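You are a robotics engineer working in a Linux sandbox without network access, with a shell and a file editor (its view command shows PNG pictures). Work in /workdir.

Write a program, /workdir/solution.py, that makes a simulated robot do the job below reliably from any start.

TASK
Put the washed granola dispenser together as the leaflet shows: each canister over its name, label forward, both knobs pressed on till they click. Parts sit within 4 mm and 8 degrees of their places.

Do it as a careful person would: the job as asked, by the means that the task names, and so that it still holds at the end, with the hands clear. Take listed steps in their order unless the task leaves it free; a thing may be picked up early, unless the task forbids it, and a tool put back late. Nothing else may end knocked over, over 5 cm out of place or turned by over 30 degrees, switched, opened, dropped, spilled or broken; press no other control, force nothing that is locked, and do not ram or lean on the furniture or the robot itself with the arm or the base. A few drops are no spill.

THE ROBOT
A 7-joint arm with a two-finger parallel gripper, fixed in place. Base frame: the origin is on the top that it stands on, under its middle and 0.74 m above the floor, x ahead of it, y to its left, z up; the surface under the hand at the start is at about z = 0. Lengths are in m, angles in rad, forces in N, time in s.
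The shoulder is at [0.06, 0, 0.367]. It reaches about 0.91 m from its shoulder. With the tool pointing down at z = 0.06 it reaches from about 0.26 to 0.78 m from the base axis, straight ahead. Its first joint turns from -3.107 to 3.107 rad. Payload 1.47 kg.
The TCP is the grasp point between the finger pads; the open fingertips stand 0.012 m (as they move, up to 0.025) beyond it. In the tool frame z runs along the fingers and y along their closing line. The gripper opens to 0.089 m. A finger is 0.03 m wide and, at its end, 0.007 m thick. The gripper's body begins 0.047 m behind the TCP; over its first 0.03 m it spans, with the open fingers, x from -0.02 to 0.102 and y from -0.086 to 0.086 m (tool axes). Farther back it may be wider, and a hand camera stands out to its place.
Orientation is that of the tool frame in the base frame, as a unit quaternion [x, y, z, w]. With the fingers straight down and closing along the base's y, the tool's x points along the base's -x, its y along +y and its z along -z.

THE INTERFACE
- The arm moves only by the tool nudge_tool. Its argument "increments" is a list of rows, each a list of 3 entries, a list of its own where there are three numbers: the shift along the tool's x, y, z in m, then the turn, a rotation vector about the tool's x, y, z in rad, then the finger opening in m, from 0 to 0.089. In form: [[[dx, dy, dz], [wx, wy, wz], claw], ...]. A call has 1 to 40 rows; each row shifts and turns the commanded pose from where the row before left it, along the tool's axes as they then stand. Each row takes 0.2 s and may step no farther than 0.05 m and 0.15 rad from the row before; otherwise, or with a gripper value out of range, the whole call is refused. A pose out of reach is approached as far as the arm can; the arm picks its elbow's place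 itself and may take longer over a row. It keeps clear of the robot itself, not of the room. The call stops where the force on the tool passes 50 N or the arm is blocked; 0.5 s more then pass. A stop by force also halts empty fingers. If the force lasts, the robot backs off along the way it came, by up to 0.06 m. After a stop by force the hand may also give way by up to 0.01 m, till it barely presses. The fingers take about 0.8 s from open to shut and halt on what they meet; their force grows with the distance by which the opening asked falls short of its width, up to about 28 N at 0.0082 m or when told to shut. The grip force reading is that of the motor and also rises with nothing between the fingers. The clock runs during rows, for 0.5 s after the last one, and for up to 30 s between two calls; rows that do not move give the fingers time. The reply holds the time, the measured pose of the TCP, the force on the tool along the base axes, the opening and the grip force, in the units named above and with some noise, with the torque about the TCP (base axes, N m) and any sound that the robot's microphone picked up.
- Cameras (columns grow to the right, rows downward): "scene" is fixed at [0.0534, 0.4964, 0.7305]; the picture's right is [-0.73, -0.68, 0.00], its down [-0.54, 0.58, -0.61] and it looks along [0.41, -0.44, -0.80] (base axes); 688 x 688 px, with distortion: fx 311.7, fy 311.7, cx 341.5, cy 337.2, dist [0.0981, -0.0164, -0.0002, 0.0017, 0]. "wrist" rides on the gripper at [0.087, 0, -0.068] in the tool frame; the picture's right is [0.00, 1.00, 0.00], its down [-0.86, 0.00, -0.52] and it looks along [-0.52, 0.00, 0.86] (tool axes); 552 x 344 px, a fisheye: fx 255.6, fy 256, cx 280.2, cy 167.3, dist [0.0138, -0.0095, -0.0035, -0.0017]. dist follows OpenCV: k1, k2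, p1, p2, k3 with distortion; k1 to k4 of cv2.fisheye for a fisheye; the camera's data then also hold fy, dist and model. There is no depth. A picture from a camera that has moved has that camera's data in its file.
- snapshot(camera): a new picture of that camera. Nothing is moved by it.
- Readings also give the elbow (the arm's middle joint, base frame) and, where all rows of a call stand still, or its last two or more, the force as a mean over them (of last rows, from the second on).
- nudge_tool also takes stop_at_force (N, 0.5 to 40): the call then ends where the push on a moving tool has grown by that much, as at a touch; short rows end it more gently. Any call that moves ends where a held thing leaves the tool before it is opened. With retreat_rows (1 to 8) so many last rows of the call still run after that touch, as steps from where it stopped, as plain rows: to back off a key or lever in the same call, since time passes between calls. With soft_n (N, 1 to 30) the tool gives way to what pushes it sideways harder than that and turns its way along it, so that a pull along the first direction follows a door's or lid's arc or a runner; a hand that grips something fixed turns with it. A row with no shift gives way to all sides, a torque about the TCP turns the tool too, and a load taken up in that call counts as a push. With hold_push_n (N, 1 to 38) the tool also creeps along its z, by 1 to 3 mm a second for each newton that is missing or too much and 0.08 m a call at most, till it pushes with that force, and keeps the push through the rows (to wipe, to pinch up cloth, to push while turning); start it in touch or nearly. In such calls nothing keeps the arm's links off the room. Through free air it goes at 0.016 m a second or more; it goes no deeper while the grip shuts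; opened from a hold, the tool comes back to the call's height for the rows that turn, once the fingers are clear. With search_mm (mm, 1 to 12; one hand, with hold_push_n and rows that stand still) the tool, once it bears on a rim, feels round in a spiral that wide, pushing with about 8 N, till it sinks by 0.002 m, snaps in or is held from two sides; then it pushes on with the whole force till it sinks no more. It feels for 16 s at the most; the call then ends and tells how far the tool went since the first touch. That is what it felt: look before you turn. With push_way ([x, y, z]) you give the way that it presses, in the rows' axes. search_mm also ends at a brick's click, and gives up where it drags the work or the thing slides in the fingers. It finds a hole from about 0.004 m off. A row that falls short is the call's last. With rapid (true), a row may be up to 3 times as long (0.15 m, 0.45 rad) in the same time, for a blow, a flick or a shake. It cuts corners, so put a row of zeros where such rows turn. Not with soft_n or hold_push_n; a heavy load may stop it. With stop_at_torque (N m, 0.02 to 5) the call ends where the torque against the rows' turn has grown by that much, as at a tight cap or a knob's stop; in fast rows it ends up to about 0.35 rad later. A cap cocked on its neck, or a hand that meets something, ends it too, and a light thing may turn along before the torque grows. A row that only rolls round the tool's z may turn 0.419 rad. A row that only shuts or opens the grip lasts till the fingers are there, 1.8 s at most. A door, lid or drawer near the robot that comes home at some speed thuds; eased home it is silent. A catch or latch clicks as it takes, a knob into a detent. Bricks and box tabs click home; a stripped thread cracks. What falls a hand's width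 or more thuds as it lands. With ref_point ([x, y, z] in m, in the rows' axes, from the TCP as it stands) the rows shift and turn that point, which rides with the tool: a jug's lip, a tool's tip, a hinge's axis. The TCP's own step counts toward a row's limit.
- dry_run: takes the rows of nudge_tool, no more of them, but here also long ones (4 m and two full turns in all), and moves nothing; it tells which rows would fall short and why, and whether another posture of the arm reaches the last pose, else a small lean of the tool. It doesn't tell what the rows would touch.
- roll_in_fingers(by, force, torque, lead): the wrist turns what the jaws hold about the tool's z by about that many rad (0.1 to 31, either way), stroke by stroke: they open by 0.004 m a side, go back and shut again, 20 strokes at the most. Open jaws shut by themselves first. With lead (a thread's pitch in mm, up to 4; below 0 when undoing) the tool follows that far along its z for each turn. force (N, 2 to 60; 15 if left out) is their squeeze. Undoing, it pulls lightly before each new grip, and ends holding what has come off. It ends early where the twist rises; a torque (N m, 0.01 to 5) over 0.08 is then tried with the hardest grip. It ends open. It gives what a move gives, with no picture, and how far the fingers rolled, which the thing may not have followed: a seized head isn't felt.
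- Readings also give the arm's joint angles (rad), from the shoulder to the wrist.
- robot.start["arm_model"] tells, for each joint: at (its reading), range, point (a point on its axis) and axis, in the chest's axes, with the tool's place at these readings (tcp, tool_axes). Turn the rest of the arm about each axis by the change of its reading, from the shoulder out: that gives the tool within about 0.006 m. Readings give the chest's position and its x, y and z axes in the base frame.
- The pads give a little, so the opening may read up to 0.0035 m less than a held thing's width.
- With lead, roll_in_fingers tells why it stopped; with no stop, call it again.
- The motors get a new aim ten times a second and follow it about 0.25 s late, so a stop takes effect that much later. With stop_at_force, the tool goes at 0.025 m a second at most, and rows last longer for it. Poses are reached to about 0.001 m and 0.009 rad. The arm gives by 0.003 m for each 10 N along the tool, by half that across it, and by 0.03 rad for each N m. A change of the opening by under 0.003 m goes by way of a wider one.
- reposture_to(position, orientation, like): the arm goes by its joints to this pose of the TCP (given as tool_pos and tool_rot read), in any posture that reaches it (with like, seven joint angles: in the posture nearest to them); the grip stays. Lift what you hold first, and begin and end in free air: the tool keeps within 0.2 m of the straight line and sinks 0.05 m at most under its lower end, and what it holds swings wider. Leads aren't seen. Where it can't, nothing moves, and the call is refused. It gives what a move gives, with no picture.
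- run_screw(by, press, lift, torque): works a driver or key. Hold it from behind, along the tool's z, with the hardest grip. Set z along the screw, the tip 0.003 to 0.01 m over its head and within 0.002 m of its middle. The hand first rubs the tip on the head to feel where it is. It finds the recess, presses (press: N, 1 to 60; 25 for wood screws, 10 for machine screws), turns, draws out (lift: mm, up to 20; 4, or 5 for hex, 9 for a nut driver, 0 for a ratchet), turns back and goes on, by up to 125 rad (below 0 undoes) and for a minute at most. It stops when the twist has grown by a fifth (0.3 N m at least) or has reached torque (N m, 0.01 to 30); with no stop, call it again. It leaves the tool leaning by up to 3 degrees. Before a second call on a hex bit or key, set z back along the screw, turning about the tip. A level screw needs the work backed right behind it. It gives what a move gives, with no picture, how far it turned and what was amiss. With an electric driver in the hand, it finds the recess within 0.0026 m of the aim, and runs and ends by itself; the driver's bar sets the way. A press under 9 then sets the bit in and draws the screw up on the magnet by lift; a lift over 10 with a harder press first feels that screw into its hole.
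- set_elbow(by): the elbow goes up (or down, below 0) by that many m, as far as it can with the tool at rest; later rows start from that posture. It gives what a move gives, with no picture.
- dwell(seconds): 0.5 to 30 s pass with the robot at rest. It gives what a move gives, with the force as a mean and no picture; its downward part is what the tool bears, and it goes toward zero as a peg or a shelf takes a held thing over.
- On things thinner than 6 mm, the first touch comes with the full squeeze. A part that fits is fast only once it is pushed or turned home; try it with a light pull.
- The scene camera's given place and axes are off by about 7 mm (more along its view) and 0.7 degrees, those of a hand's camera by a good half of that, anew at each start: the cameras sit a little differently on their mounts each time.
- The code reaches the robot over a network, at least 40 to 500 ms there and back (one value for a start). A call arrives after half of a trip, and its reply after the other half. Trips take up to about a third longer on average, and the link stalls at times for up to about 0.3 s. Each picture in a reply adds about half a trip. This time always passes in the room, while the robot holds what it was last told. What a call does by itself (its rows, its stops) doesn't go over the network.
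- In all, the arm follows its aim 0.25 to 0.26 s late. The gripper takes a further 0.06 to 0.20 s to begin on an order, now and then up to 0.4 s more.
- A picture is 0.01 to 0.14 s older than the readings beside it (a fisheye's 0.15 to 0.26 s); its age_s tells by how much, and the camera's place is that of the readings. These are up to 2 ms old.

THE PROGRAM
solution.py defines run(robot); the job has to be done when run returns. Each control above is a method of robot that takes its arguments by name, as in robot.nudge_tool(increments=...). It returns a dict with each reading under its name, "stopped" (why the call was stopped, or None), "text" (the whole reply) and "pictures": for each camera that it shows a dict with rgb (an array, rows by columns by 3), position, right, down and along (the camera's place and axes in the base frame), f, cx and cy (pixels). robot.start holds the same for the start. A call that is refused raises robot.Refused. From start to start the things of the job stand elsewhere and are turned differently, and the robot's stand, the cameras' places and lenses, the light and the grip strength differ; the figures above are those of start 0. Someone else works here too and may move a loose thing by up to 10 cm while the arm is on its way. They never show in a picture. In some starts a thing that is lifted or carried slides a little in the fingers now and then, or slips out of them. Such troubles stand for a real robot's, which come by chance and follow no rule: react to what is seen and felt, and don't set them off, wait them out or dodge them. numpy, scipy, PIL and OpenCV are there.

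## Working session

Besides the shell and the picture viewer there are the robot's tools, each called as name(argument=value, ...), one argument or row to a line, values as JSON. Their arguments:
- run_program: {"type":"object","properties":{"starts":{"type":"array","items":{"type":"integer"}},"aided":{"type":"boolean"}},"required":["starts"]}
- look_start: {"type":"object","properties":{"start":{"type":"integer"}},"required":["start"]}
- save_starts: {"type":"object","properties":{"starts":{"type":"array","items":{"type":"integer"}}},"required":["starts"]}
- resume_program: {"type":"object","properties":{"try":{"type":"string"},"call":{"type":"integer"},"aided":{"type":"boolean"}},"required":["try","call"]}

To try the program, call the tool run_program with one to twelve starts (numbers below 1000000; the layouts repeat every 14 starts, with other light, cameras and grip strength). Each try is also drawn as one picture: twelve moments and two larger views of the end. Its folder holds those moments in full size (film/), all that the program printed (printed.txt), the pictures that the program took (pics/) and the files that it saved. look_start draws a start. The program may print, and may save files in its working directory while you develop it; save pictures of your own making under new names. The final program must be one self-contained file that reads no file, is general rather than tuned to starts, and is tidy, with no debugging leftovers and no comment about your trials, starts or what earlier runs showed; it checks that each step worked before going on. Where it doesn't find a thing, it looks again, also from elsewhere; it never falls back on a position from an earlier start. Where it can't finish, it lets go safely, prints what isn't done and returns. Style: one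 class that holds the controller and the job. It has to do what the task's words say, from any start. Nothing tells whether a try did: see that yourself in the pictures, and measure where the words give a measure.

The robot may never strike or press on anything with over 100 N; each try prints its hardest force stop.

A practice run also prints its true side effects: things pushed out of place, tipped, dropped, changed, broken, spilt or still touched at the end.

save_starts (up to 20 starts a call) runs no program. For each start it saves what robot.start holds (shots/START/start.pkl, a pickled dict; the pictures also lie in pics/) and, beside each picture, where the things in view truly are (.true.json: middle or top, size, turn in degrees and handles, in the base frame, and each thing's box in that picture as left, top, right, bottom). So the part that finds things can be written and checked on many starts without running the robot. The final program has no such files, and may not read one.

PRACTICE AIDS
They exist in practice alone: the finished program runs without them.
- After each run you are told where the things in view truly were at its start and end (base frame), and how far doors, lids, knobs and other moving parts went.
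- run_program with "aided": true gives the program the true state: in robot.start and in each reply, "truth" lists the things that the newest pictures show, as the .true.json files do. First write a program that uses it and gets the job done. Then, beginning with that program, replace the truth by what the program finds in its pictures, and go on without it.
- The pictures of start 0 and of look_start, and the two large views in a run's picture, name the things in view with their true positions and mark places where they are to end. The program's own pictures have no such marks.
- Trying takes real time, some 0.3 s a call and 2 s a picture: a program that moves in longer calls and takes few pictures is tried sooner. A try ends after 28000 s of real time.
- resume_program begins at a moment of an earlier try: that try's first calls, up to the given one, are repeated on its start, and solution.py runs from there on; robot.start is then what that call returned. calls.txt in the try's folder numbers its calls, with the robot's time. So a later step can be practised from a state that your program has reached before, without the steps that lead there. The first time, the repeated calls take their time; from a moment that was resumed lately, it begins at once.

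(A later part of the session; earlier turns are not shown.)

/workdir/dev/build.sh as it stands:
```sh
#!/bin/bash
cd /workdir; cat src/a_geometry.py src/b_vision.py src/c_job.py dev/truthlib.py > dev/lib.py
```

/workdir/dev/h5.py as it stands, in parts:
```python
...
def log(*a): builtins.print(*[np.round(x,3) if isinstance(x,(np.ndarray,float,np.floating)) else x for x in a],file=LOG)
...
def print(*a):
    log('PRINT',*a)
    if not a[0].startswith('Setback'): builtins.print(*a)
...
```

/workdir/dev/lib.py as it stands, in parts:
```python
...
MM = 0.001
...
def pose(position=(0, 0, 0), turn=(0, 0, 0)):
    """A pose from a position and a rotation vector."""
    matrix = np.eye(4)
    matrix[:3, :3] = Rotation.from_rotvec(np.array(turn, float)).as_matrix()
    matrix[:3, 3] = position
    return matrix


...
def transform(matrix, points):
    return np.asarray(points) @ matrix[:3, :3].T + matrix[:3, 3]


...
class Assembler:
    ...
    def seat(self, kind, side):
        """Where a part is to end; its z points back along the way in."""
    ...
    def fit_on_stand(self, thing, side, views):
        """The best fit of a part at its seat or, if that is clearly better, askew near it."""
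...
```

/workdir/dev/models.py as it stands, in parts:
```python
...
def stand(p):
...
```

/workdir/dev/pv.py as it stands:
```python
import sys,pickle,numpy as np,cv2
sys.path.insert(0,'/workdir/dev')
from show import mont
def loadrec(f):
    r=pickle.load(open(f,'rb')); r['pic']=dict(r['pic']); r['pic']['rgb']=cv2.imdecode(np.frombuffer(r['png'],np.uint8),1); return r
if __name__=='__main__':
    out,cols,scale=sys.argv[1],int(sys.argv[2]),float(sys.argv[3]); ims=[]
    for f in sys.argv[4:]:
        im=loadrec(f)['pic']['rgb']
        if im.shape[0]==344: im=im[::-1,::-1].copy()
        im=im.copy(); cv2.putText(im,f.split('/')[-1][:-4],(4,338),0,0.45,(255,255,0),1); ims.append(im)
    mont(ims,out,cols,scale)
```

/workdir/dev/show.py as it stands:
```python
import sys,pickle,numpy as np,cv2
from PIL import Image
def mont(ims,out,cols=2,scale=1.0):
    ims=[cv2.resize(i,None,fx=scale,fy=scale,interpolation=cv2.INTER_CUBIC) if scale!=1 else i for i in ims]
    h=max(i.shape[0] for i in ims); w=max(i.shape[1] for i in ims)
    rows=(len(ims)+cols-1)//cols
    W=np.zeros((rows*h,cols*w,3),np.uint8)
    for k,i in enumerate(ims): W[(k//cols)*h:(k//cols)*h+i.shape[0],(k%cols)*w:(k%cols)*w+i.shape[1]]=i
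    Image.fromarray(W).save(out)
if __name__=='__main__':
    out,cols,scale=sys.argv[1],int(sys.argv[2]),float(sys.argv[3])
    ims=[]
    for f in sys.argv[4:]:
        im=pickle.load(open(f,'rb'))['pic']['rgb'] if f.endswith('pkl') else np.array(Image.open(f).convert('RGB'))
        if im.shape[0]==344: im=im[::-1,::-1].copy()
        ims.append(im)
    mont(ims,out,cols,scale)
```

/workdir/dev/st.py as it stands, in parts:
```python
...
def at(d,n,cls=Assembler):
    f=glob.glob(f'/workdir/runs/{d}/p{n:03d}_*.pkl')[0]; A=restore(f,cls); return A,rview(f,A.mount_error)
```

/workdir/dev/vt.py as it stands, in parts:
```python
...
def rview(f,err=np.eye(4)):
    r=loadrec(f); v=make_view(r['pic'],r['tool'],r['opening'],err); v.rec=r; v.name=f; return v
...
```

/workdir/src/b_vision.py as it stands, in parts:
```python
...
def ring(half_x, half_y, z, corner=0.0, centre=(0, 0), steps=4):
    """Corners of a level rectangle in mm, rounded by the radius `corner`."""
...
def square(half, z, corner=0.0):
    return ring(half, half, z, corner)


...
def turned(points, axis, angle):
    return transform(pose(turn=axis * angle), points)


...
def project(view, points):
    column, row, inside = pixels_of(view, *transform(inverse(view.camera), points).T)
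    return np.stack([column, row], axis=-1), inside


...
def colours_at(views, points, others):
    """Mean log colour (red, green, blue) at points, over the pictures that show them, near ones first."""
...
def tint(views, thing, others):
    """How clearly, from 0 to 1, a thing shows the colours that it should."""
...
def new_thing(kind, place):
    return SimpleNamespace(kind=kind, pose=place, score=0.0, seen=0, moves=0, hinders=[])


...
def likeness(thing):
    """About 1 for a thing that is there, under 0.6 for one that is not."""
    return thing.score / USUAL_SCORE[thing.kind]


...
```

```bash
cd /workdir; cat dev/h5.py; cat dev/sm.sh dev/sm.py; cat dev/st.py; cat dev/iv.py; ls runs | tail -5; ls runs/$(ls runs | tail -1)
```

```text
# ======================================================= dev harness
import pickle,sys,time,traceback,builtins
LOG=open('log.txt','a',buffering=1)
def log(*a): builtins.print(*[np.round(x,3) if isinstance(x,(np.ndarray,float,np.floating)) else x for x in a],file=LOG)
np.set_printoptions(suppress=True,linewidth=200)
KIND={'black spout':'spout','wheel housing':'housing','paddle wheel':'wheel','ribbed knob':'knob','granola canister':'canister','muesli canister':'canister','canister lid':'lid','dispenser stand':'stand','leaflet':'leaflet'}
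CENTRE=dict(spout=[0,0,.019],housing=[0,0,.025],wheel=[0,-.01,0],knob=[0,0,.0105],canister=[0,0,.0675],lid=[0,0,.0155],stand=[0,0,.08],leaflet=[0,.0965,.133])
def print(*a):
    log('PRINT',*a)
    if not a[0].startswith('Setback'): builtins.print(*a)
CAP=1500
CHAOS=dict(spout=.7,most=3)
UNTIL="wheel"
class Proxy:
    def __init__(s,r): s.r=r; s.start=r.start; s.Refused=r.Refused; s.n=0; s.truth=r.start.get('truth') or []; s.calls=open('calls2.txt','a',buffering=1)
    def __getattr__(s,name):
        def call(**k):
            s.n+=1
            if s.n>CAP: raise KeyError('call cap')
            try: r=getattr(s.r,name)(**k)
            except s.Refused as e: log('   REFUSED',s.n,name,str(e)[:200]); raise
            if name=='snapshot': s.truth=r.get('truth') or []
            else:
                ex=[l[:90] for l in r['text'].split('\n') if not re.match(r'(t|tool_pos|tool_rot|force|ft_torque|opening|grasp_force|joint angles|elbow|joints allow.*|stopped in.*|chest.*):',l)]
                fr=sys._getframe(1); who=[]
                while fr and len(who)<5:
                    if fr.f_code.co_name not in ('<genexpr>','<listcomp>','send','wrapper'): who.append(fr.f_code.co_name)
                    fr=fr.f_back
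                line=[s.n,name,len(k.get('increments',[])),k.get('stop_at_force'),'/'.join(who),'t',r['t'],r['tool_pos'],'F',r['force'],'op',r['opening'],r['grasp_force'],r['stopped'],ex]
                builtins.print(*line,r['joint angles'],file=s.calls)
                if r['stopped'] or 'heard' in r['text']: log('   STOP',*[str(x)[:110] for x in line])
            return r
        return call
class Dev(Assembler):
    n=0
    def __init__(s,robot): super().__init__(Proxy(robot)); s.seen_truth={}; s.dropped=Counter(); s.dice=np.random.default_rng(int(robot.start['pictures']['wrist']['rgb'].sum()))
    def dump(s):
        th=[dict(kind=t.kind,pose=t.pose,moves=t.moves,redness=getattr(t,'redness',0),fit=[k for k,v in s.fitted.items() if v is t],held=t is s.held,
                 **({'in_hand':t.in_hand,'as_gripped':t.in_hand,'site':[i for i,x in enumerate(GRIP_SITES[t.kind]) if x is t.site][0]} if t is s.held else {})) for t in s.things]
        return dict(things=th,table=s.table and s.table.pose,mount_error=s.mount_error,red_side=s.red_side,opening=s.opening,unexplored=s.unexplored_height,reading={k:v for k,v in s.reading.items() if k not in('pictures','truth')})
    def look(s):
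        s.heed(s.robot.dwell(seconds=0.5))
        pic=s.robot.snapshot(camera='wrist')['pictures']['wrist']
        fr=sys._getframe(1); who=[]
        while fr and len(who)<2:
            if fr.f_code.co_name not in ('<listcomp>','look_at','<lambda>') and (not who or who[-1]!=fr.f_code.co_name): who.append(fr.f_code.co_name)
            fr=fr.f_back
        s.tag='p%03d_%s'%(s.n,who[0]); s.n+=1
        rec=dict(pic={k:v for k,v in pic.items() if k!='rgb'},png=cv2.imencode('.png',pic['rgb'])[1].tobytes(),tool=s.tool,opening=s.reading['opening'],truth=s.robot.truth,tag=who,state=s.dump(),joints=s.joints,call=s.robot.n)
        pickle.dump(rec,open(s.tag+'.pkl','wb'))
        for t in s.robot.truth: s.seen_truth[t['name'],tuple(np.round(t['centre'],2))]=t
        return make_view(pic,s.tool,s.reading['opening'],s.mount_error)
    def err(s,kind,P,frame=None,truth=None):
        c=transform(P,CENTRE[kind]); T=[t for t in truth or s.robot.truth if KIND.get(t['name'])==kind]
        if not T: return 'no truth'
        t=min(T,key=lambda t:np.linalg.norm(t['centre']-c)); d=1000*(c-t['centre'])
        if frame is not None: d=d@frame[:3,:3]
        m=360/SYMMETRY[kind]; dy=(np.degrees(yaw_of(P))-t['yaw']+m/2)%m-m/2
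        return 'err %s yaw %.1f tilt %.0f/%s'%(np.round(d,1),dy,np.degrees(np.arccos(np.clip(P[2,2],-1,1))),t['tilt'])
    def report(s):
        for t in s.things: log('  ',t.kind,t.pose[:3,3],'like',likeness(t),t.seen,s.err(t.kind,t.pose,truth=list(s.seen_truth.values())),round(getattr(t,'redness',0),2))
    def survey(s):
        t0=time.process_time(); super().survey()
        log('SURVEY t',s.reading['t'],'cpu',time.process_time()-t0,'pics',s.n,'mount',1000*s.mount_error[:3,3],1000*turn_of(s.mount_error),'red',s.red_side,'missing',s.missing())
        log('  table',transform(inverse(s.stand.pose),s.table.pose[:3,3]),np.degrees(yaw_of(inverse(s.stand.pose)@s.table.pose)),likeness(s.table)); s.report()
    def search(s):
        t0=time.process_time(); s.seen_truth={}; log('SEARCH',s.missing(),s.lost_at); super().search(); log('  searched cpu',time.process_time()-t0,'missing',s.missing()); s.report()
    def check_find(s,t,v):
        l=likeness(t); super().check_find(t,v); log('  ',s.tag,'check',t.kind,t.pose[:3,3],l,t.seen,any(x is t for x in s.things),s.err(t.kind,t.pose,truth=list(s.seen_truth.values())),*s.last)
    def follow_part(s,t):
        r=super().follow_part(t); log('  ',s.tag,'follow',t.kind,r is not None and 1000*np.linalg.norm(transform(r,t.pose[:3,3])-t.pose[:3,3]),s.err(t.kind,t.pose),'like',*s.last); return r
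    def follow_stand(s,v):
        b=s.stand.pose; super().follow_stand(v)
        if b is not s.stand.pose: log('  ',s.tag,'STAND MOVED',1000*(s.stand.pose-b)[:3,3],s.err('stand',s.stand.pose))
    def fits_in_hand(s,views):
        r=super().fits_in_hand(views); T=views[0].tool if len(views)==1 else s.tool; B=T@inverse(views[0].tool)
        log('  ',s.tag,'hand',len(views),*['%s %.2f %s'%(n,likeness(f),s.err(f.kind,B@f.pose,T).split(' yaw')[0]) for n,f in zip(('steady','slid'),r)],'shift',np.round(1000*(inverse(T)@B@r[1].pose-s.held.in_hand)[:3,3],1),'turn',np.round(np.degrees(gap_between(r[0].pose,r[1].pose)[1]),1)); return r
    def fit_on_stand(s,t,side,views):
        r=super().fit_on_stand(t,side,views); d,a=misfit(t.kind,r.pose,s.seat(t.kind,side))
        log('  ',s.tag,'seated',t.kind,d<0.004 and a<0.1 and likeness(r)>0.8,'misfit',1000*d,np.degrees(a),s.err(t.kind,r.pose,s.stand.pose),'like',likeness(r),len(views)); return r
    def take(s,t,plan):
        log('TAKE',t.kind,t.pose[:3,3],'cost',plan.cost,'lean',int(np.degrees(np.arccos(min(1,-plan.empty.path[0][2,2])))),'t',s.reading['t'],'call',s.robot.n,'cpu',int(time.process_time())); super().take(t,plan); log('   gripped',s.reading['opening'])
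    def put_down(s): log('PUT',s.held.kind); super().put_down()
    def insert(s,side):
        kind=s.held.kind
        if CHAOS.get(kind) and s.dropped[kind]<CHAOS.get('most',1) and s.dice.random()<CHAOS[kind]:
            s.dropped[kind]+=1; plan=s.plan_fit(kind,side,s.held.in_hand,s.held.site); route=s.route_to(plan.joints); u=s.dice.uniform(-0.25,1.15)
            if u<0: s.move(shifted(s.tool,-Z*s.dice.uniform(0,0.06)),0.004,touch=4)
            else:
                k=min(u,0.9999)*(len(route)-1); i=int(k); q=route[i]+(k-i)*(route[i+1]-route[i]); s.travel(route[:i+1]+[q],forward(s.arm,q)[0][0])
            log('PRINT CHAOS',kind,round(u,2),round(s.tool[2,3],2))
            s.robot.nudge_tool(increments=[[[0,0,0],[0,0,0],s.held.site.width+s.dice.choice([0.002,0.008])]]*4); s.grip(0)
        return super().insert(side)
    def press_knob(s,kind,goal,way):
        r=super().press_knob(kind,goal,way); log('   press',kind,r,'left',1000*(s.tool-goal)[:3,3]@way,'clicked',s.clicked); return r
    def press_home(s,kind,goal,way):
        r=super().press_home(kind,goal,way); log('   press',kind,r,'left',1000*(s.tool-goal)[:3,3]@way,'clicked',s.clicked); return r
    def route_to(s,g):
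        t0=time.process_time(); r=super().route_to(g)
        if time.process_time()-t0>3 or r is None: log('   route',r and len(r),time.process_time()-t0)
        return r
    def advance(s):
        log('ADV',s.robot.n)
        if s.open_places()[0][0]==UNTIL: raise KeyError('until')
        pickle.dump(s.dump(),open('s%04d.pkl'%s.robot.n,'wb')); s.last=()
        return super().advance()
_refine=refine; RECENT=[]
def refine(views,things,*a,**k):
    r=_refine(views,things,*a,**k); k.get('reaches',1) and RECENT.append(things[0]); return r
Dev.last=property(lambda s:[[(round(float(likeness(t)),2),t.seen) for t in RECENT[:4]],RECENT.clear() or ''],lambda s,v:RECENT.clear())
_look=Dev.look
Dev.look=lambda s:(RECENT.clear(),_look(s))[1]
def run(robot):
    d=Dev(robot)
    try: d.run()
    except Exception: log(traceback.format_exc()); builtins.print(traceback.format_exc()[-40:])
    log('END t',d.reading['t'],'cpu',time.process_time(),'pics',d.n,'calls',d.robot.n)
#!/bin/bash
# summary of a run: sm.sh 028
for d in /workdir/runs/$1_start*; do echo "== ${d##*start} $(grep -c SEARCH $d/log.txt)s $(grep END $d/log.txt | cut -c1-60)"; grep -E "PRINT|press.*False left|press knob.*clicked False|Error|STAND MOVED" $d/log.txt | grep -v "put together" | sed 's/PRINT Setback: the //; s/ out of the fingers//; s/ clicked False//; s/ is not where it was/ moved/' | cut -c1-90 | tr '\n' '|'; echo; done
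import re,numpy as np,collections
R=collections.defaultdict(list)
for l in open('o2.txt'):
    w=l.split(); a=[np.array(x.split(),float) for x in re.findall(r'\[(.*?)\]',l)]; sc=[float(x) for x in re.findall(r'(?:ref|srch) (\S+)',l)]
    if sc[0]==0: continue
    R[w[0],w[2][4:]].append((a[1],a[2],sc,a[0]))
    if np.abs(a[2]).max()>1.7 and w[2][4:]!='entr': print(re.sub(' +',' ',l.strip()))
for k,v in R.items():
    e=np.array([x[1] for x in v]); g=np.abs(e).max(1)<2.5
    print(k,len(v),'bad',(~g).sum(),'mean',e[g].mean(0).round(2),'sd',e[g].std(0).round(2),'score',np.percentile([x[2][1] for x in v],[0,50,100]).round(2))
from vt import *
from kin import Fake
def restore(f,cls=Assembler,start=0):
    S=pickle.load(open(f,'rb')); S=S.get('state',S)
    import re; n=int(re.search(r'start(\d+)',f).group(1))
    R=Fake(pickle.load(open(f'/workdir/shots/{n%14}/start.pkl','rb'))); A=cls(R); A.reading=S['reading']; R.q=A.joints; R.T=A.tool; R.op=A.opening=S['opening']
    A.mount_error=S['mount_error']; A.red_side=S['red_side']; A.unexplored_height=S['unexplored']; A.table=new_thing('table',S['table']) if S['table'] is not None else None
    for t in S['things']:
        n=new_thing(t['kind'],t['pose']); n.moves=t['moves']; n.redness=t['redness']; A.things.append(n)
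        for k in t['fit']: A.fitted[k]=n
        if t['held']: A.held=n; n.in_hand=t['in_hand']; n.as_gripped=t["as_gripped"]; n.site=GRIP_SITES[n.kind][t['site']]; R.w=n.site.width
        if n.kind=='stand': A.stand=n
    return A
def at(d,n,cls=Assembler):
    f=glob.glob(f'/workdir/runs/{d}/p{n:03d}_*.pkl')[0]; A=restore(f,cls); return A,rview(f,A.mount_error)
from st import *
# usage: iv.py size cols run:n,n,n ...
ims=[]; size=float(sys.argv[1])
for a in sys.argv[3:]:
    d,ns=a.split(':')
    for n in map(int,ns.split(',')):
        A,v=at(d,n); T=[new_thing(A.held.kind,v.tool@A.held.as_gripped)] if A.held else []
        if not T and 'follow' in v.name: T=[min(A.loose(),key=lambda t:np.linalg.norm((t.pose-v.tool)[:3,3]))]
        c=T[0].pose[:3,3] if T else transform(v.camera,(0,0,0.22))
        im=draw(v,T,centre=c,size=size,out=330) if size else draw(v,T); cv2.putText(im,d[-2:]+' '+v.name.split('/')[-1][1:12],(3,14),0,0.5,(255,255,0),1); ims.append(im)
mont(ims,'../v/a.png',int(sys.argv[2]),1)
029_start79
029_start80
029_start81
029_start82
029_start83
calls.txt
calls2.txt
film
film.png
log.txt
p000_find_stand.pkl
p001_find_stand.pkl
p002_find_stand.pkl
p003_find_stand.pkl
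p004_sweep_table.pkl
p005_sweep_table.pkl
p006_sweep_table.pkl
p007_sweep_table.pkl
p008_sweep_table.pkl
p009_sweep_table.pkl
p010_survey.pkl
p011_survey.pkl
p012_survey.pkl
p013_survey.pkl
p014_survey.pkl
p015_follow_part.pkl
p016_follow_part.pkl
p017_sweep_table.pkl
p018_sweep_table.pkl
p019_sweep_table.pkl
p020_sweep_table.pkl
p021_sweep_table.pkl
p022_sweep_table.pkl
p023_sweep_table.pkl
p024_check_find.pkl
p025_check_find.pkl
p026_follow_part.pkl
p027_follow_part.pkl
p028_sweep_table.pkl
p029_sweep_table.pkl
p030_sweep_table.pkl
p031_sweep_table.pkl
p032_sweep_table.pkl
p033_sweep_table.pkl
p034_sweep_table.pkl
p035_check_find.pkl
p036_check_find.pkl
p037_check_find.pkl
p038_check_find.pkl
p039_sweep_table.pkl
p040_sweep_table.pkl
p041_sweep_table.pkl
p042_sweep_table.pkl
p043_sweep_table.pkl
p044_sweep_table.pkl
p045_sweep_table.pkl
p046_sweep_table.pkl
p047_sweep_table.pkl
p048_inspect.pkl
p049_inspect.pkl
p050_inspect.pkl
p051_inspect.pkl
p052_sweep_table.pkl
p053_sweep_table.pkl
p054_sweep_table.pkl
p055_sweep_table.pkl
p056_sweep_table.pkl
p057_sweep_table.pkl
p058_sweep_table.pkl
p059_check_find.pkl
p060_check_find.pkl
p061_check_find.pkl
p062_check_find.pkl
p063_sweep_table.pkl
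p064_sweep_table.pkl
p065_sweep_table.pkl
p066_sweep_table.pkl
p067_sweep_table.pkl
p068_sweep_table.pkl
p069_sweep_table.pkl
p070_sweep_table.pkl
p071_sweep_table.pkl
p072_inspect.pkl
p073_inspect.pkl
p074_inspect.pkl
p075_inspect.pkl
p076_sweep_table.pkl
p077_sweep_table.pkl
p078_sweep_table.pkl
p079_sweep_table.pkl
p080_sweep_table.pkl
p081_sweep_table.pkl
p082_sweep_table.pkl
p083_check_find.pkl
p084_check_find.pkl
p085_check_find.pkl
p086_check_find.pkl
p087_sweep_table.pkl
p088_sweep_table.pkl
p089_sweep_table.pkl
p090_sweep_table.pkl
p091_sweep_table.pkl
p092_sweep_table.pkl
p093_sweep_table.pkl
p094_sweep_table.pkl
p095_sweep_table.pkl
p096_inspect.pkl
p097_inspect.pkl
p098_inspect.pkl
p099_inspect.pkl
p100_sweep_table.pkl
p101_sweep_table.pkl
p102_sweep_table.pkl
p103_sweep_table.pkl
p104_sweep_table.pkl
p105_sweep_table.pkl
p106_sweep_table.pkl
p107_check_find.pkl
p108_check_find.pkl
p109_check_find.pkl
p110_check_find.pkl
p111_sweep_table.pkl
p112_sweep_table.pkl
p113_sweep_table.pkl
p114_sweep_table.pkl
p115_sweep_table.pkl
p116_sweep_table.pkl
p117_sweep_table.pkl
p118_sweep_table.pkl
p119_sweep_table.pkl
p120_inspect.pkl
p121_inspect.pkl
p122_inspect.pkl
p123_inspect.pkl
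p124_run.pkl
pics
printed.txt
s0052.pkl
s0072.pkl
s0123.pkl
s0206.pkl
s0287.pkl
s0369.pkl
solution.py
```

```bash
cd /workdir; sed -i 's/^CHAOS=.*/CHAOS={}/; s/^UNTIL=.*/UNTIL=None/' dev/h5.py; cp -r src src_v7; grep -n "seated spout\|PRINT\|seated housing" runs/029_start81/log.txt | head -30 | cut -c1-200; echo; cat runs/02[5-8]_start*/log.txt | grep "seated spout" | awk '{print $(NF-1), $NF}' | sort -n | head -20
```

```text
22:PRINT CHAOS spout 0.33 0.19
24:PRINT Setback: the spout slipped out of the fingers.
48:PRINT Setback: the spout slipped out of the fingers.
66:   p047_inspect seated spout True misfit 1.041 0.822 err [-346.7  139.6   86.8] yaw -0.3 tilt 0/0 like 0.899 2
72:PRINT CHAOS spout 0.28 0.2
74:PRINT Setback: the spout slipped out of the fingers.
101:   p064_inspect seated spout True misfit 0.863 0.441 err [-1.2  0.2  0. ] yaw 0.2 tilt 0/0 like 1.057 2
112:   p070_inspect seated housing True misfit 0.467 0.107 err [-1.1 -0.6 -0.1] yaw -0.1 tilt 0/0 like 1.142 2
123:   p077_inspect seated housing False misfit 8.419 1.065 err [1.3 3.3 2.4] yaw -0.7 tilt 1/0 like 0.88 2
124:   p079_inspect seated housing False misfit 8.497 4.251 err [1.2 1.7 2.3] yaw -1.3 tilt 4/0 like 0.848 4
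125:PRINT Setback: the housing does not sit in its place.
136:   p086_inspect seated housing False misfit 10.088 0.24 err [-0.5 -0.  -0.1] yaw -0.0 tilt 0/0 like 1.107 2
137:   p088_inspect seated housing False misfit 9.982 2.499 err [-0.4 -1.5  0.3] yaw 0.1 tilt 2/0 like 1.005 4
138:PRINT Setback: the housing does not sit in its place.
151:   p095_inspect seated housing False misfit 7.681 2.142 err [-0.5 -2.3  3. ] yaw 0.1 tilt 2/0 like 0.857 2
152:   p097_inspect seated housing False misfit 10.171 2.69 err [-0.9  1.1  0.1] yaw -0.3 tilt 3/0 like 0.964 4
153:PRINT Setback: the housing does not sit in its place.
164:   p104_inspect seated housing False misfit 8.604 4.844 err [1.3 2.  3.5] yaw -0.5 tilt 5/0 like 0.802 2
165:   p106_inspect seated housing False misfit 10.337 0.696 err [-0.8 -0.2 -0.3] yaw -0.0 tilt 1/0 like 1.131 4
166:PRINT Setback: the housing does not sit in its place.
176:   p112_inspect seated housing False misfit 9.88 0.293 err [-0.6 -0.4  0.2] yaw -0.0 tilt 0/0 like 1.134 2
177:   p114_inspect seated housing False misfit 10.017 0.197 err [-0.6 -0.4  0.1] yaw -0.0 tilt 0/0 like 1.103 4
178:PRINT Setback: the housing does not sit in its place.
188:   p120_inspect seated housing False misfit 10.039 0.342 err [-1.2  0.2 -0. ] yaw -0.3 tilt 0/0 like 1.114 2
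189:   p122_inspect seated housing False misfit 9.93 0.4 err [-1.2  0.5  0.1] yaw -0.4 tilt 0/0 like 1.117 4
190:PRINT Setback: the housing does not sit in its place.
200:   p128_inspect seated housing False misfit 6.847 0.583 err [ 0.8 -2.3  3.7] yaw -0.6 tilt 0/0 like 0.855 2
201:   p130_inspect seated housing False misfit 9.287 3.85 err [-0.4 -2.   1.4] yaw -0.3 tilt 4/0 like 0.951 4
202:PRINT Setback: the housing does not sit in its place.
213:   p137_inspect seated housing False misfit 8.145 0.897 err [0.8 1.7 2.3] yaw -0.6 tilt 1/0 like 0.877 2

0.882 2
0.901 2
0.906 2
0.907 2
0.934 2
0.935 2
0.941 2
0.947 2
0.95 2
0.955 2
0.967 2
0.969 2
0.976 2
0.976 2
0.978 2
0.981 2
0.983 2
0.988 2
0.997 2
0.998 2
```

```bash
cd /workdir; cat dev/vt.py | head -60; cat dev/kin.py | head -70; cat dev/mc.py
```

```text
import os; os.environ["OMP_NUM_THREADS"]=os.environ["OPENBLAS_NUM_THREADS"]="1"
import sys,glob,time,os
sys.path.insert(0,'/workdir/dev')
import lib
from lib import *
from pv import loadrec
from show import mont
np.set_printoptions(precision=2,suppress=True,linewidth=170)
def rview(f,err=np.eye(4)):
    r=loadrec(f); v=make_view(r['pic'],r['tool'],r['opening'],err); v.rec=r; v.name=f; return v
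def draw(v,things,others=(),centre=None,size=None,out=550,gam=0.6):
    im=(255*(v.rgb/255)**gam).astype(np.uint8)
    if centre is None: s=out/552; uv=np.array([275.5,171.5]); shape=(out,int(out*344/552))
    else: uv=project(v,np.array([centre]))[0][0]; s=out/(size/np.linalg.norm(centre-v.camera[:3,3])*255); shape=(out,out)
    M=np.array([[-s,0,shape[0]/2+s*uv[0]],[0,-s,shape[1]/2+s*uv[1]]]); im=cv2.warpAffine(im,M,shape,flags=cv2.INTER_CUBIC)
    for t in things:
        i=visible_edges(v,t.kind,t.pose,[o for o in (*things,*others) if o is not t])
        for u in project(v,transform(t.pose,lib.MODELS[t.kind].points[i]))[0]@M[:,:2].T+M[:,2]: cv2.circle(im,tuple(np.round(u*4).astype(int)),5 if centre is not None else 2,(255,0,255),-1,cv2.LINE_AA,2)
    return im
def truth_things(views):
    T={}
    for v in views:
        for t in v.rec['truth']: T[(t['name'],tuple(np.round(t['centre'],2)))]=t
    out=[]
    for t in T.values():
        n=thing_from_truth(t)
        if not any(o.kind==n.kind and np.linalg.norm(o.pose[:3,3]-n.pose[:3,3])<0.01 for o in out): out.append(n)
    return out
def flat(t,s=0.003,a=0.05): return freedom(np.eye(3),(s,s,0),(0,0,a),t.pose[:3,3])
CAMF=freedom(np.eye(3),[0.004]*3,[0.008]*3,np.zeros(3))
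def survey_views(d,err=np.eye(4)): return [rview(f,err) for f in sorted(glob.glob(d+'/p00[0-7]_[os][vu]*.pkl'))]
from vt import *
HE=pickle.load(open('he.pkl','rb'))
class Fake:
    class Refused(Exception): pass
    def __init__(s,S):
        s.start=S; s.arm=arm_from(S); s.q=np.array(S['joint angles']); s.T=pose(S['tool_pos'],Rotation.from_quat(S['tool_rot']).as_rotvec()); s.op=0.089; s.w=0; s.bad=0
    def rd(s): return {'tool_pos':s.T[:3,3],'tool_rot':Rotation.from_matrix(s.T[:3,:3]).as_quat(),'joint angles':s.q.copy(),'opening':max(s.op,s.w),'stopped':None,'text':'heard: snap'}
    def nudge_tool(s,increments,**k):
        for d,w,c in increments: s.T=s.T@pose(d,w); s.op=c
        q,ok=solve_joints(s.arm,s.T[None],s.q[None]); s.q=q[0]; s.bad+=not ok[0]
        return s.rd()
    def reposture_to(s,position,orientation,like):
        s.T=pose(position,Rotation.from_quat(orientation).as_rotvec()); s.q=solve_joints(s.arm,s.T[None],np.array([like]))[0][0]; return s.rd()
    def snapshot(s,camera): pass
    def dwell(s,seconds): return s.rd()
class K(Assembler):
    out=''
    def survey(s):
        s.things=[new_thing(t.kind,t.pose) for t in s.truth]
        for t,u in zip(s.things,s.truth): t.redness=u.colour=='orange'
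        s.stand=[t for t in s.things if t.kind=='stand'][0]; s.table=new_thing('table',s.stand.pose@pose((0,0.055,0))); s.red_side=-1; s.unexplored_height=0
        s.robot.T=shifted(s.robot.T,Z*0.1); s.heed(s.robot.nudge_tool([])); s.look_at(transform(s.stand.pose,(0,0,0.11)),0.3)
    def look(s): return SimpleNamespace(camera=s.tool@s.mount)
    def follow_part(s,t): return np.eye(4)
    def follow_stand(s,v): pass
    def has_slid(s): return False
    def add(s,t,v): s.things.append(t)
    def measure_grip(s,*a): return True
    def fit_on_stand(s,t,side,views):
        if len(views)<2: s.out+='(noview)'
        f=new_thing(t.kind,t.pose); f.score=1; return f
    def take(s,thing,plan):
        s.robot.w=plan.site.width; s.out+=' %s%s%.1f/%d'%(thing.kind[:2],'_abcdefgh'[[x is plan.site for x in GRIP_SITES[thing.kind]].index(True)].strip('_').upper(),plan.cost,np.degrees(np.arccos(min(1,-plan.empty.path[0][2,2])))); super().take(thing,plan)
    def advance(s):
        try: super().advance()
        except RuntimeError as e:
            if 'reach' in str(e): print(e); raise KeyboardInterrupt
            raise
    def put_down(s): s.out+='>put'; super().put_down()
    def route_to(s,g):
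        t0=time.time(); r=super().route_to(g)
        if time.time()-t0>3 or r is None: s.out+='[rt %s %.0fs]'%(r and len(r),time.time()-t0)
        return r
def layout(i):
    d=[d for d in sorted(HE) if int(d[-2:])%14==i][0]
    V=[SimpleNamespace(rec=pickle.load(open(f,'rb'))) for f in sorted(glob.glob(d+'/p00[0-7]_*.pkl'))]
    return truth_things(V)
if __name__=='__main__':
  for i in map(int,sys.argv[1:]):
    R=Fake(pickle.load(open(f'../shots/{i}/start.pkl','rb'))); k=K(R); k.truth=layout(i); t0=time.time()
    import io,contextlib,collections; b=io.StringIO()
    with contextlib.redirect_stdout(b):
        try: k.run()
        except KeyboardInterrupt: pass
    print(i,k.out,dict(collections.Counter(b.getvalue().strip().split('\n'))),'bad',R.bad,'%.0fs'%(time.time()-t0),flush=True)
"""planning-only Monte Carlo of dropped parts: mc.py kind n seed layouts..."""
from kin import *
import copy,io,contextlib
class M(K):
    gone=None
    def forget(s,t,p): raise RuntimeError('reach '+t.kind)
    def advance(s): return Assembler.advance(s)
def stages(i):
    f=f'mc_{i}.pkl'
    if os.path.exists(f): return pickle.load(open(f,'rb'))
    R=Fake(pickle.load(open(f'../shots/{i}/start.pkl','rb'))); k=M(R); k.truth=layout(i); k.survey(); out=[]; last=None
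    while k.open_places():
        if k.open_places()[0]!=last and not k.held and not k.unchecked:
            last=k.open_places()[0]; out.append((last,dump(k)))
        try: k.advance()
        except RuntimeError as e: print(e)
    pickle.dump(out,open(f,'wb')); return out
def dump(k): return dict(things=[(t.kind,t.pose,t.moves,getattr(t,'redness',0),[p for p,v in k.fitted.items() if v is t]) for t in k.things],q=k.joints,T=k.tool,table=k.table.pose)
def load(i,S):
    R=Fake(pickle.load(open(f'../shots/{i}/start.pkl','rb'))); k=M(R); R.q=S['q']; R.T=S['T']; k.reading=R.rd(); k.red_side=-1; k.unexplored_height=0; k.table=new_thing('table',S['table'])
    for kind,P,m,r,fit in S['things']:
        t=new_thing(kind,P); t.moves=m; t.redness=r; k.things.append(t)
        for p in fit: k.fitted[p]=t
        if kind=='stand': k.stand=t
    return k
ODDS=dict(wheel=[1,0],knob=[.4,.3,.3],spout=[.3,.5,.2],housing=[.4,.25,.25,.1],canister=[.3,.15,.15,.15,.15,.1],lid=[.7,.15,.05,.1])
SCAT=dict(wheel=.07,knob=.13,spout=.05,housing=.05,canister=.06,lid=.03)
def sample(kind,i,seed):
    rng=np.random.default_rng([i,seed,STEPS.index(kind)]); c=[s for s in stages(i) if s[0][0]==kind]; place,S=c[rng.integers(len(c))]; k=load(i,S)
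    t=k.parts_for(*place); t=t[rng.integers(len(t))]; k.things=without(k.things,t)
    goal=transform(k.seat(*place),Z*HOVER[kind]); r=rng.choice(len(ODDS[kind]),p=ODDS[kind])
    while True:
        u=rng.random(); p=(t.pose[:3,3]*(1-u)+goal*u+rng.normal(size=3)*SCAT[kind])*(1,1,0)
        n=new_thing(kind,shifted(pose(turn=Z*rng.uniform(0,6.3))@RESTS[kind][r],p)); n.redness=t.redness
        loc=transform(inverse(k.stand.pose),p)
        if abs(loc[0])<0.135 and abs(loc[1])<0.063: n.pose=shifted(n.pose,Z*0.0135)
        if k.table_margin(transform(n.pose,HULL_CORNERS[kind])).min()>0 and all(room_between(n,o)>-0.002 for o in k.things) and distance_to_boxes(transform(n.pose,HULL_POINTS[kind]),np.eye(4),PEDESTAL).min()>0: break
    k.things.append(n); return k,n,r,loc
def trial(kind,i,seed):
    k,n,r,loc=sample(kind,i,seed); P=n.pose; t0=time.time(); err=''; bad=0
    for _ in range(14):
        if not any(a==kind for a,_ in k.open_places()): break
        try: k.advance()
        except RuntimeError as e:
            err+='{%s}'%e; bad+=1
            if 'reach' in str(e) or bad>3: break
    ok=not any(a==kind for a,_ in k.open_places())
    return ok,'%s L%d s%d rest%d loc %s r %.2f %s %s %.0fs'%(kind,i,seed,r,np.round(loc[:2],2),np.linalg.norm(P[:2,3]),k.out,err,time.time()-t0)
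if __name__=='__main__':
    kind=sys.argv[1]; res=[]
    for i in map(int,sys.argv[4:]) if sys.argv[4:] else range(14):
        for seed in range(int(sys.argv[2]),int(sys.argv[3])):
            ok,txt=trial(kind,i,seed); res.append(ok)
            if not ok or '{' in txt: print('ok  ' if ok else 'FAIL',txt,flush=True)
    print(kind,sum(res),'of',len(res))
014: new controller (dev/mk.sh builds with harness dev/h5.py; 'mk.sh final' without) did starts 14,16 fully. kin.py: all 14 layouts OK. dev/ed.py sub/cut edit helpers; dev/st.py restore/at.
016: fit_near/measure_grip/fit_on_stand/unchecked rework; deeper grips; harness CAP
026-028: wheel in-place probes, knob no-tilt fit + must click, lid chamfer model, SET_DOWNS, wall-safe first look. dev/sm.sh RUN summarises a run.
```

```bash
cd /workdir/dev; ./py iv.py 0.14 4 029_start81:46,47,63,64 029_start79:18,19,20,21 2>&1 | tail -3; ls ../runs/029_start79/*.pkl | sed 's/.*\///' | tr '\n' ' ' | cut -c1-900; grep -v "STOP" ../runs/029_start79/log.txt | sed -n 18,60p | cut -c1-170; nproc; free -g
```

```text
p000_find_stand.pkl p001_find_stand.pkl p002_find_stand.pkl p003_find_stand.pkl p004_sweep_table.pkl p005_sweep_table.pkl p006_sweep_table.pkl p007_sweep_table.pkl p008_sweep_table.pkl p009_sweep_table.pkl p010_survey.pkl p011_survey.pkl p012_survey.pkl p013_survey.pkl p014_survey.pkl p015_follow_part.pkl p016_follow_part.pkl p017_sweep_table.pkl p018_sweep_table.pkl p019_sweep_table.pkl p020_sweep_table.pkl p021_sweep_table.pkl p022_sweep_table.pkl p023_sweep_table.pkl p024_check_find.pkl p025_check_find.pkl p026_follow_part.pkl p027_follow_part.pkl p028_insert.pkl p029_measure_grip.pkl p030_has_slid.pkl p031_inspect.pkl p032_inspect.pkl p033_follow_part.pkl p034_follow_part.pkl p035_sweep_table.pkl p036_sweep_table.pkl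 p037_sweep_table.pkl p038_sweep_table.pkl p039_sweep_table.pkl p040_sweep_table.pkl p041_sweep_table.pkl p042_check_find.pkl p043_check_find.pkl p044_sweep_table.pkl p04
TAKE spout [ 0.592 -0.082  0.   ] cost 0.797 lean 0 t 82.7 call 52 cpu 42
   p015_follow_part follow spout 0.397 err [0.9 0.9 0. ] yaw -0.4 tilt 0/0 like [(1.11, 343), (1.1, 343), (0.45, 351), (0.7, 342)] 
   p016_follow_part follow spout False err [-91.1  38.9   0. ] yaw 11.6 tilt 0/0 like [(0.22, 354), (0.12, 272), (0.39, 97), (0.2, 226)] 
PRINT Setback: the spout is not where it was.
ADV 64
SEARCH ['spout'] [array([ 0.59189162, -0.08209334,  0.        ])]
   p025_check_find check spout [ 0.684 -0.121 -0.   ] 1.12 1169 True err [ 0.7  0.2 -0.2] yaw -0.5 tilt 0/0 [(1.18, 654), (1.15, 1829)] 
  searched cpu 8.441 missing []
   stand [0.451 0.122 0.   ] like 1.111 12575 err [0.6 0.6 0. ] yaw -0.0 tilt 0/0 0
   leaflet [0.807 0.311 0.   ] like 1.432 588 err [0.7 1.  0. ] yaw 0.3 tilt 0/0 0
   knob [ 0.513 -0.063  0.   ] like 1.307 495 err [ 0.6  0.5 -0.5] yaw 3.9 tilt 0/0 0
   knob [ 0.416 -0.007  0.   ] like 1.291 276 err [ 0.5  0.6 -0.5] yaw -0.2 tilt 0/0 0
   housing [ 0.764 -0.076  0.   ] like 1.176 1316 err [ 0.9 -0.   0. ] yaw 0.4 tilt 0/0 0
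   housing [ 0.299 -0.012  0.   ] like 1.121 1771 err [ 0.4 -0.3  0. ] yaw -0.1 tilt 0/0 0
   wheel [ 0.183 -0.028  0.019] like 1.136 1276 err [ 0.8  0.  -0.6] yaw -0.2 tilt 0/90 0
   wheel [0.675 0.008 0.019] like 1.062 882 err [-0.4  0.4 -0.6] yaw 0.2 tilt 0/90 0
   lid [0.182 0.116 0.   ] like 1.128 2128 err [ 0.6 -0.1 -0.5] yaw 0.0 tilt 0/0 0
   spout [0.364 0.313 0.   ] like 1.13 1681 err [ 0.4 -0.3  0. ] yaw 0.2 tilt 0/0 0
   canister [0.679 0.186 0.   ] like 1.145 2694 err [ 0.5  0.8 -0.5] yaw -0.2 tilt 0/0 -0.22
   canister [0.243 0.271 0.   ] like 1.046 2841 err [ 0.6 -0.5 -0.5] yaw -0.1 tilt 0/0 0.22
   lid [0.878 0.184 0.   ] like 1.091 1873 err [ 0.2  0.2 -0.5] yaw 0.2 tilt 0/0 0
   spout [ 0.684 -0.121 -0.   ] like 1.12 1169 err [ 0.7  0.2 -0.2] yaw -0.5 tilt 0/0 0
TAKE spout [ 0.684 -0.121 -0.   ] cost 0.797 lean 0 t 161.2 call 93 cpu 51
   p026_follow_part follow spout 0.53 err [ 0.7 -0.3 -0.2] yaw -0.4 tilt 0/0 like [(1.13, 343), (1.12, 343), (0.43, 350), (0.14, 351)] 
   p027_follow_part follow spout 0.272 err [ 1.  -0.4 -0.2] yaw -0.4 tilt 0/0 like [(1.02, 355), (0.98, 355), (0.18, 316), (0.35, 144)] 
   gripped 0.058
   p028_insert hand 1 steady 0.88 err [ 1.7 -0.1 -3.3] slid 1.06 err [ 0.4 -0.4 -0.7] shift [-1.2 -0.4  3.7] turn 0.8
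   p029_measure_grip hand 2 steady 0.98 err [ 1.7 -0.  -2.4] slid 1.07 err [ 0.7 -0.2 -0. ] shift [-1.1 -0.4  3.7] turn 0.7
   p030_has_slid hand 1 steady 0.95 err [ 1.6 -0.3 -1.5] slid 0.98 err [ 0.9 -0.3 -0.3] shift [-1.  -0.   2.1] turn 0.3
   press spout True left 0.372 clicked False
ADV 128
   p032_inspect seated spout True misfit 0.56 0.091 err [-0.2 -0.1  0.2] yaw 0.0 tilt 0/0 like 1.058 2
ADV 133
TAKE spout [0.364 0.313 0.   ] cost 0.994 lean 7 t 215.1 call 133 cpu 57
   p033_follow_part follow spout 0.024 err [ 0.4 -0.3  0. ] yaw 0.2 tilt 0/0 like [(1.13, 341), (1.13, 341), (0.39, 355), (0.37, 345)] 
   p034_follow_part follow spout 0.377 err [ 0.7 -0.5  0. ] yaw 0.1 tilt 0/0 like [(1.01, 333), (1.01, 333), (0.28, 203), (0.54, 319)] 
   gripped 0.058
PRINT CHAOS spout 0.94 0.22
PRINT Setback: the spout slipped out of the fingers.
ADV 154
SEARCH ['spout'] [array([0.3809, 0.1278, 0.    ])]
   p043_check_find check spout [0.493 0.149 0.015] 0.806 782 False err [-28.2  37.5 -74.1] yaw 6.6 tilt 26/0 [(0.57, 443)] 
   p054_check_find check spout [0.397 0.084 0.013] 0.692 2326 False err [ 14.1 -36.  -92.5] yaw 0.1 tilt 0/34 [(0.34, 660)] 
2
               total        used        free      shared  buff/cache   available
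Mem:               3           0           2           0           0           3
Swap:              0           0           0
```

View /workdir/v/a.png

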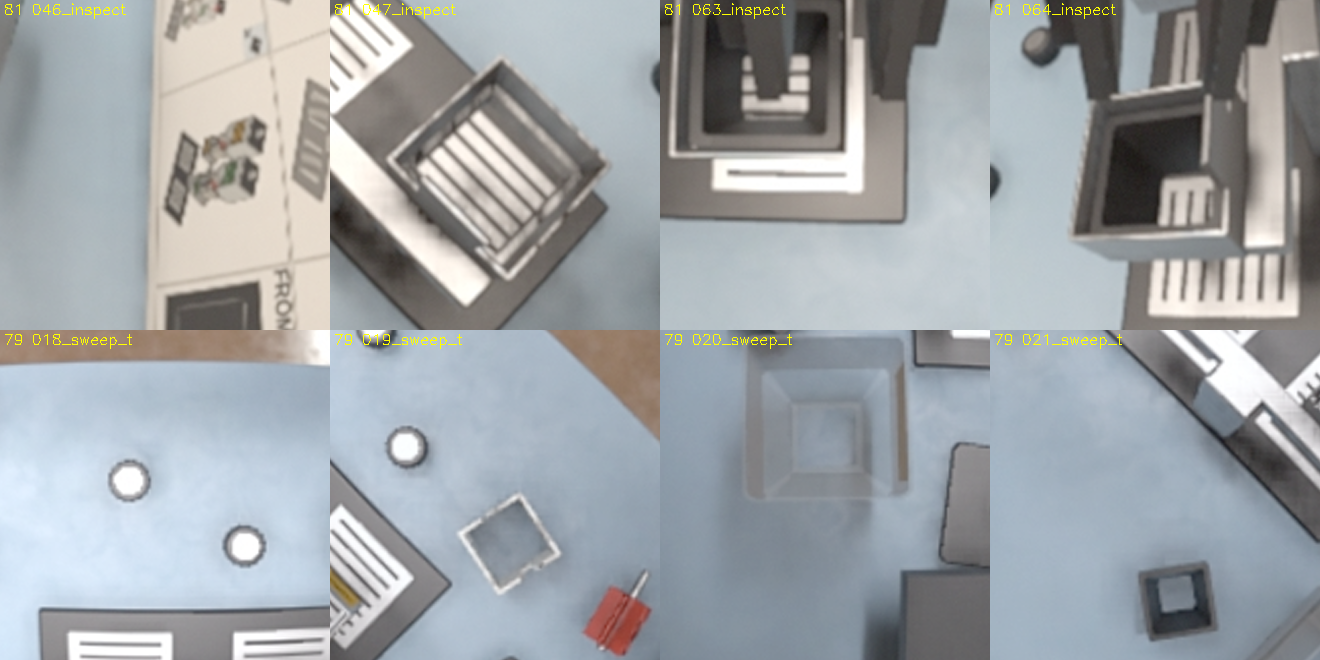

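```bash
cd /workdir/dev; bash build.sh; cat > y1.py <<'E'
from st import *
import re
def dark(A,views,P,others):
    inner=transform(P,square(21,19.5)*MM)
    edge=transform(P,np.vstack([square(26.5,38.6),turned(square(26.5,38.6),Z,0)*(1,0,1),square(26.5,38.6)*(0,1,1)])*MM)
    rim=transform(P,np.vstack([square(32.2,48.4),square(32.2,48.4)*(1,0,1)])*MM)
    return [colours_at(views,p,others)[1] for p in (inner,transform(P,np.vstack([square(21,30),square(21,30)*(1,0,1),square(21,30)*(0,1,1)])*MM),edge,rim)]
for d in sorted(glob.glob('../runs/02[6-9]_start*')):
    n=d.split('/')[-1]; L=open(d+'/log.txt').read()
    out=[]
    A,_=at(n,14); V=[at(n,k)[1] for k in range(10,15)]
    A,_=at(n,15); V=[rview(v.name,A.mount_error) for v in V]
    for side in (-1,1):
        t=new_thing('spout',A.seat('spout',side)); 
        for vs in (V[1:2],V[3:4]):
            f=A.fit_on_stand(t,side,vs); out.append('E %.2f t%.2f'%(likeness(f),tint(vs,f,A.things)))
    for m in re.finditer(r'p(\d+)_inspect seated spout True',L):
        k=int(m.group(1)); A,v=at(n,k); vs=[at(n,k-1)[1],v]
        sp=[t for t in A.things if t.kind=='spout' and t.pose[2,3]>0.07 and t not in [x for x in A.fitted.values() if x is t]] if 0 else None
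        side=min((-1,1),key=lambda s:np.linalg.norm(project(v,A.seat('spout',s)[None,:3,3])[0][0]-(280,167)))
        A.things=[t for t in A.things if not(t.kind=='spout' and np.linalg.norm((t.pose-A.seat('spout',side))[:3,3])<0.02)]
        f=A.fit_on_stand(new_thing('spout',A.seat('spout',side)),side,vs); out.append('S %.2f t%.2f'%(likeness(f),tint(vs,f,A.things)))
    print(n[-2:],' | '.join(out),flush=True)
E
timeout 550 ./py y1.py
```

```text
54 E 1.01 t0.00 | E 1.05 t0.00 | E 1.02 t0.00 | E 1.16 t0.00 | S 0.97 t0.00 | S 1.03 t0.00
57 E 1.06 t0.00 | E 1.00 t0.00 | E 0.97 t0.00 | E 1.04 t0.00 | S 1.13 t0.00 | S 1.12 t0.00
60 E 1.08 t0.00 | E 1.03 t0.00 | E 0.84 t0.00 | E 1.02 t0.00 | S 0.94 t0.00 | S 1.03 t0.00
61 E 0.97 t0.00 | E 0.97 t0.00 | E 0.83 t0.00 | E 0.96 t0.00 | S 0.96 t0.00 | S 0.91 t0.00
62 E 1.08 t0.00 | E 1.08 t0.00 | E 0.99 t0.00 | E 0.96 t0.00 | S 1.04 t0.00 | S 0.98 t0.00
63 E 0.96 t0.00 | E 1.05 t0.00 | E 0.97 t0.00 | E 0.95 t0.00 | S 1.10 t0.00 | S 0.98 t0.00
54 E 1.00 t0.00 | E 1.03 t0.00 | E 0.91 t0.00 | E 1.16 t0.00 | S 1.00 t0.00 | S 1.03 t0.00
64 E 0.91 t0.00 | E 1.04 t0.00 | E 0.97 t0.00 | E 1.04 t0.00 | S 1.11 t0.00 | S 1.03 t0.00
65 E 0.96 t0.00 | E 0.97 t0.00 | E 1.03 t0.00 | E 0.96 t0.00 | S 1.02 t0.00 | S 0.97 t0.00
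66 E 1.05 t0.00 | E 0.99 t0.00 | E 1.18 t0.00 | E 1.07 t0.00 | S 1.11 t0.00 | S 0.98 t0.00
67 E 0.96 t0.00 | E 0.95 t0.00 | E 1.03 t0.00 | E 1.02 t0.00 | S 1.10 t0.00 | S 1.02 t0.00
68 E 0.94 t0.00 | E 1.05 t0.00 | E 0.93 t0.00 | E 1.18 t0.00 | S 1.13 t0.00 | S 1.01 t0.00
69 E 0.81 t0.00 | E 0.92 t0.00 | E 0.88 t0.00 | E 0.97 t0.00 | S 1.00 t0.00 | S 1.01 t0.00
70 E 1.11 t0.00 | E 0.93 t0.00 | E 1.01 t0.00 | E 1.01 t0.00 | S 0.98 t0.00 | S 0.95 t0.00
54 E 1.01 t0.00 | E 0.96 t0.00 | E 1.02 t0.00 | E 1.11 t0.00 | S 1.01 t0.00 | S 1.00 t0.00
71 E 1.05 t0.00 | E 1.00 t0.00 | E 1.00 t0.00 | E 1.11 t0.00 | S 1.11 t0.00 | S 1.11 t0.00
72 E 0.93 t0.00 | E 1.05 t0.00 | E 0.76 t0.00 | E 1.06 t0.00 | S 0.91 t0.00 | S 0.93 t0.00
73 E 1.00 t0.00 | E 0.93 t1.00 | E 1.06 t0.00 | E 1.09 t0.16 | S 1.07 t0.00 | S 1.05 t0.00
74 E 1.10 t0.00 | E 1.10 t0.00 | E 0.92 t0.00 | E 0.96 t0.00 | S 0.99 t0.00 | S 1.08 t0.00
75 E 1.00 t0.00 | E 1.08 t0.00 | E 0.86 t0.00 | E 1.05 t0.00 | S 0.90 t0.00 | S 0.88 t0.00
76 E 0.94 t0.00 | E 0.93 t0.00 | E 1.02 t0.00 | E 0.94 t0.00 | S 1.02 t0.00 | S 0.95 t0.00
77 E 0.93 t0.00 | E 1.01 t0.00 | E 0.88 t0.00 | E 0.96 t0.00 | S 0.94 t0.00 | S 0.98 t0.00
78 E 0.97 t0.00 | E 0.96 t0.00 | E 1.00 t0.00 | E 1.03 t0.00 | S 0.88 t0.00 | S 0.96 t0.00
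79 E 1.03 t0.00 | E 1.09 t0.00 | E 0.94 t0.00 | E 1.08 t0.00 | S 1.06 t0.00
```

```bash
cd /workdir/dev; cat > y1.py <<'E'
from st import *
import re
def dark(A,views,P):
    t=new_thing('spout',P); O=[t,A.stand]
    inner=transform(P,np.vstack([ring(h,h,z,h,steps=3) for h,z in ((16,8),(18,14),(20,20))]+[square(16,8),square(18,14)])*MM)
    tray=transform(P,ring(41,42,13.5-86.7,3,(0,-5.8))*MM)
    S=A.stand.pose
    tray=transform(S,np.vstack([ring(41,42,13.5,3,(x,-7.6)) for x in (-72,72)])*MM)
    return colours_at(views,tray,[A.stand])[1]-colours_at(views,inner,O)[1]
E=[];Sx=[]
for d in sorted(glob.glob('../runs/02[4-9]_start*')):
    n=d.split('/')[-1]; L=open(d+'/log.txt').read()
    out=[]
    try: A,_=at(n,15)
    except Exception: continue
    V=[rview(at(n,k)[1].name,A.mount_error) for k in range(10,15)]
    for side in (-1,1):
        for vs in (V[1:2],V[3:4],V[1:3]):
            x=dark(A,vs,A.seat('spout',side)); out.append('E %.2f'%x); E.append(x)
    for m in re.finditer(r'p(\d+)_inspect seated spout True',L):
        k=int(m.group(1)); A,v=at(n,k); vs=[at(n,k-1)[1],v]
        side=min((-1,1),key=lambda s:np.linalg.norm(project(v,A.seat('spout',s)[None,:3,3])[0][0]-(280,167)))
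        x=dark(A,vs,A.seat('spout',side)); out.append('S %.2f'%x); Sx.append(x)
    print(n[-2:],' | '.join(out),flush=True)
print(np.percentile(E,[0,5,50,95,100]),np.sort(Sx)[:6],np.median(Sx))
E
timeout 550 ./py y1.py | tail -22
```

```text
Traceback (most recent call last):
  File "/workdir/dev/y1.py", line 12, in <module>
    n=d.split('/')[-1]; L=open(d+'/log.txt').read()
                          ~~~~^^^^^^^^^^^^^^
FileNotFoundError: [Errno 2] No such file or directory: '../runs/024_start54/log.txt'
```

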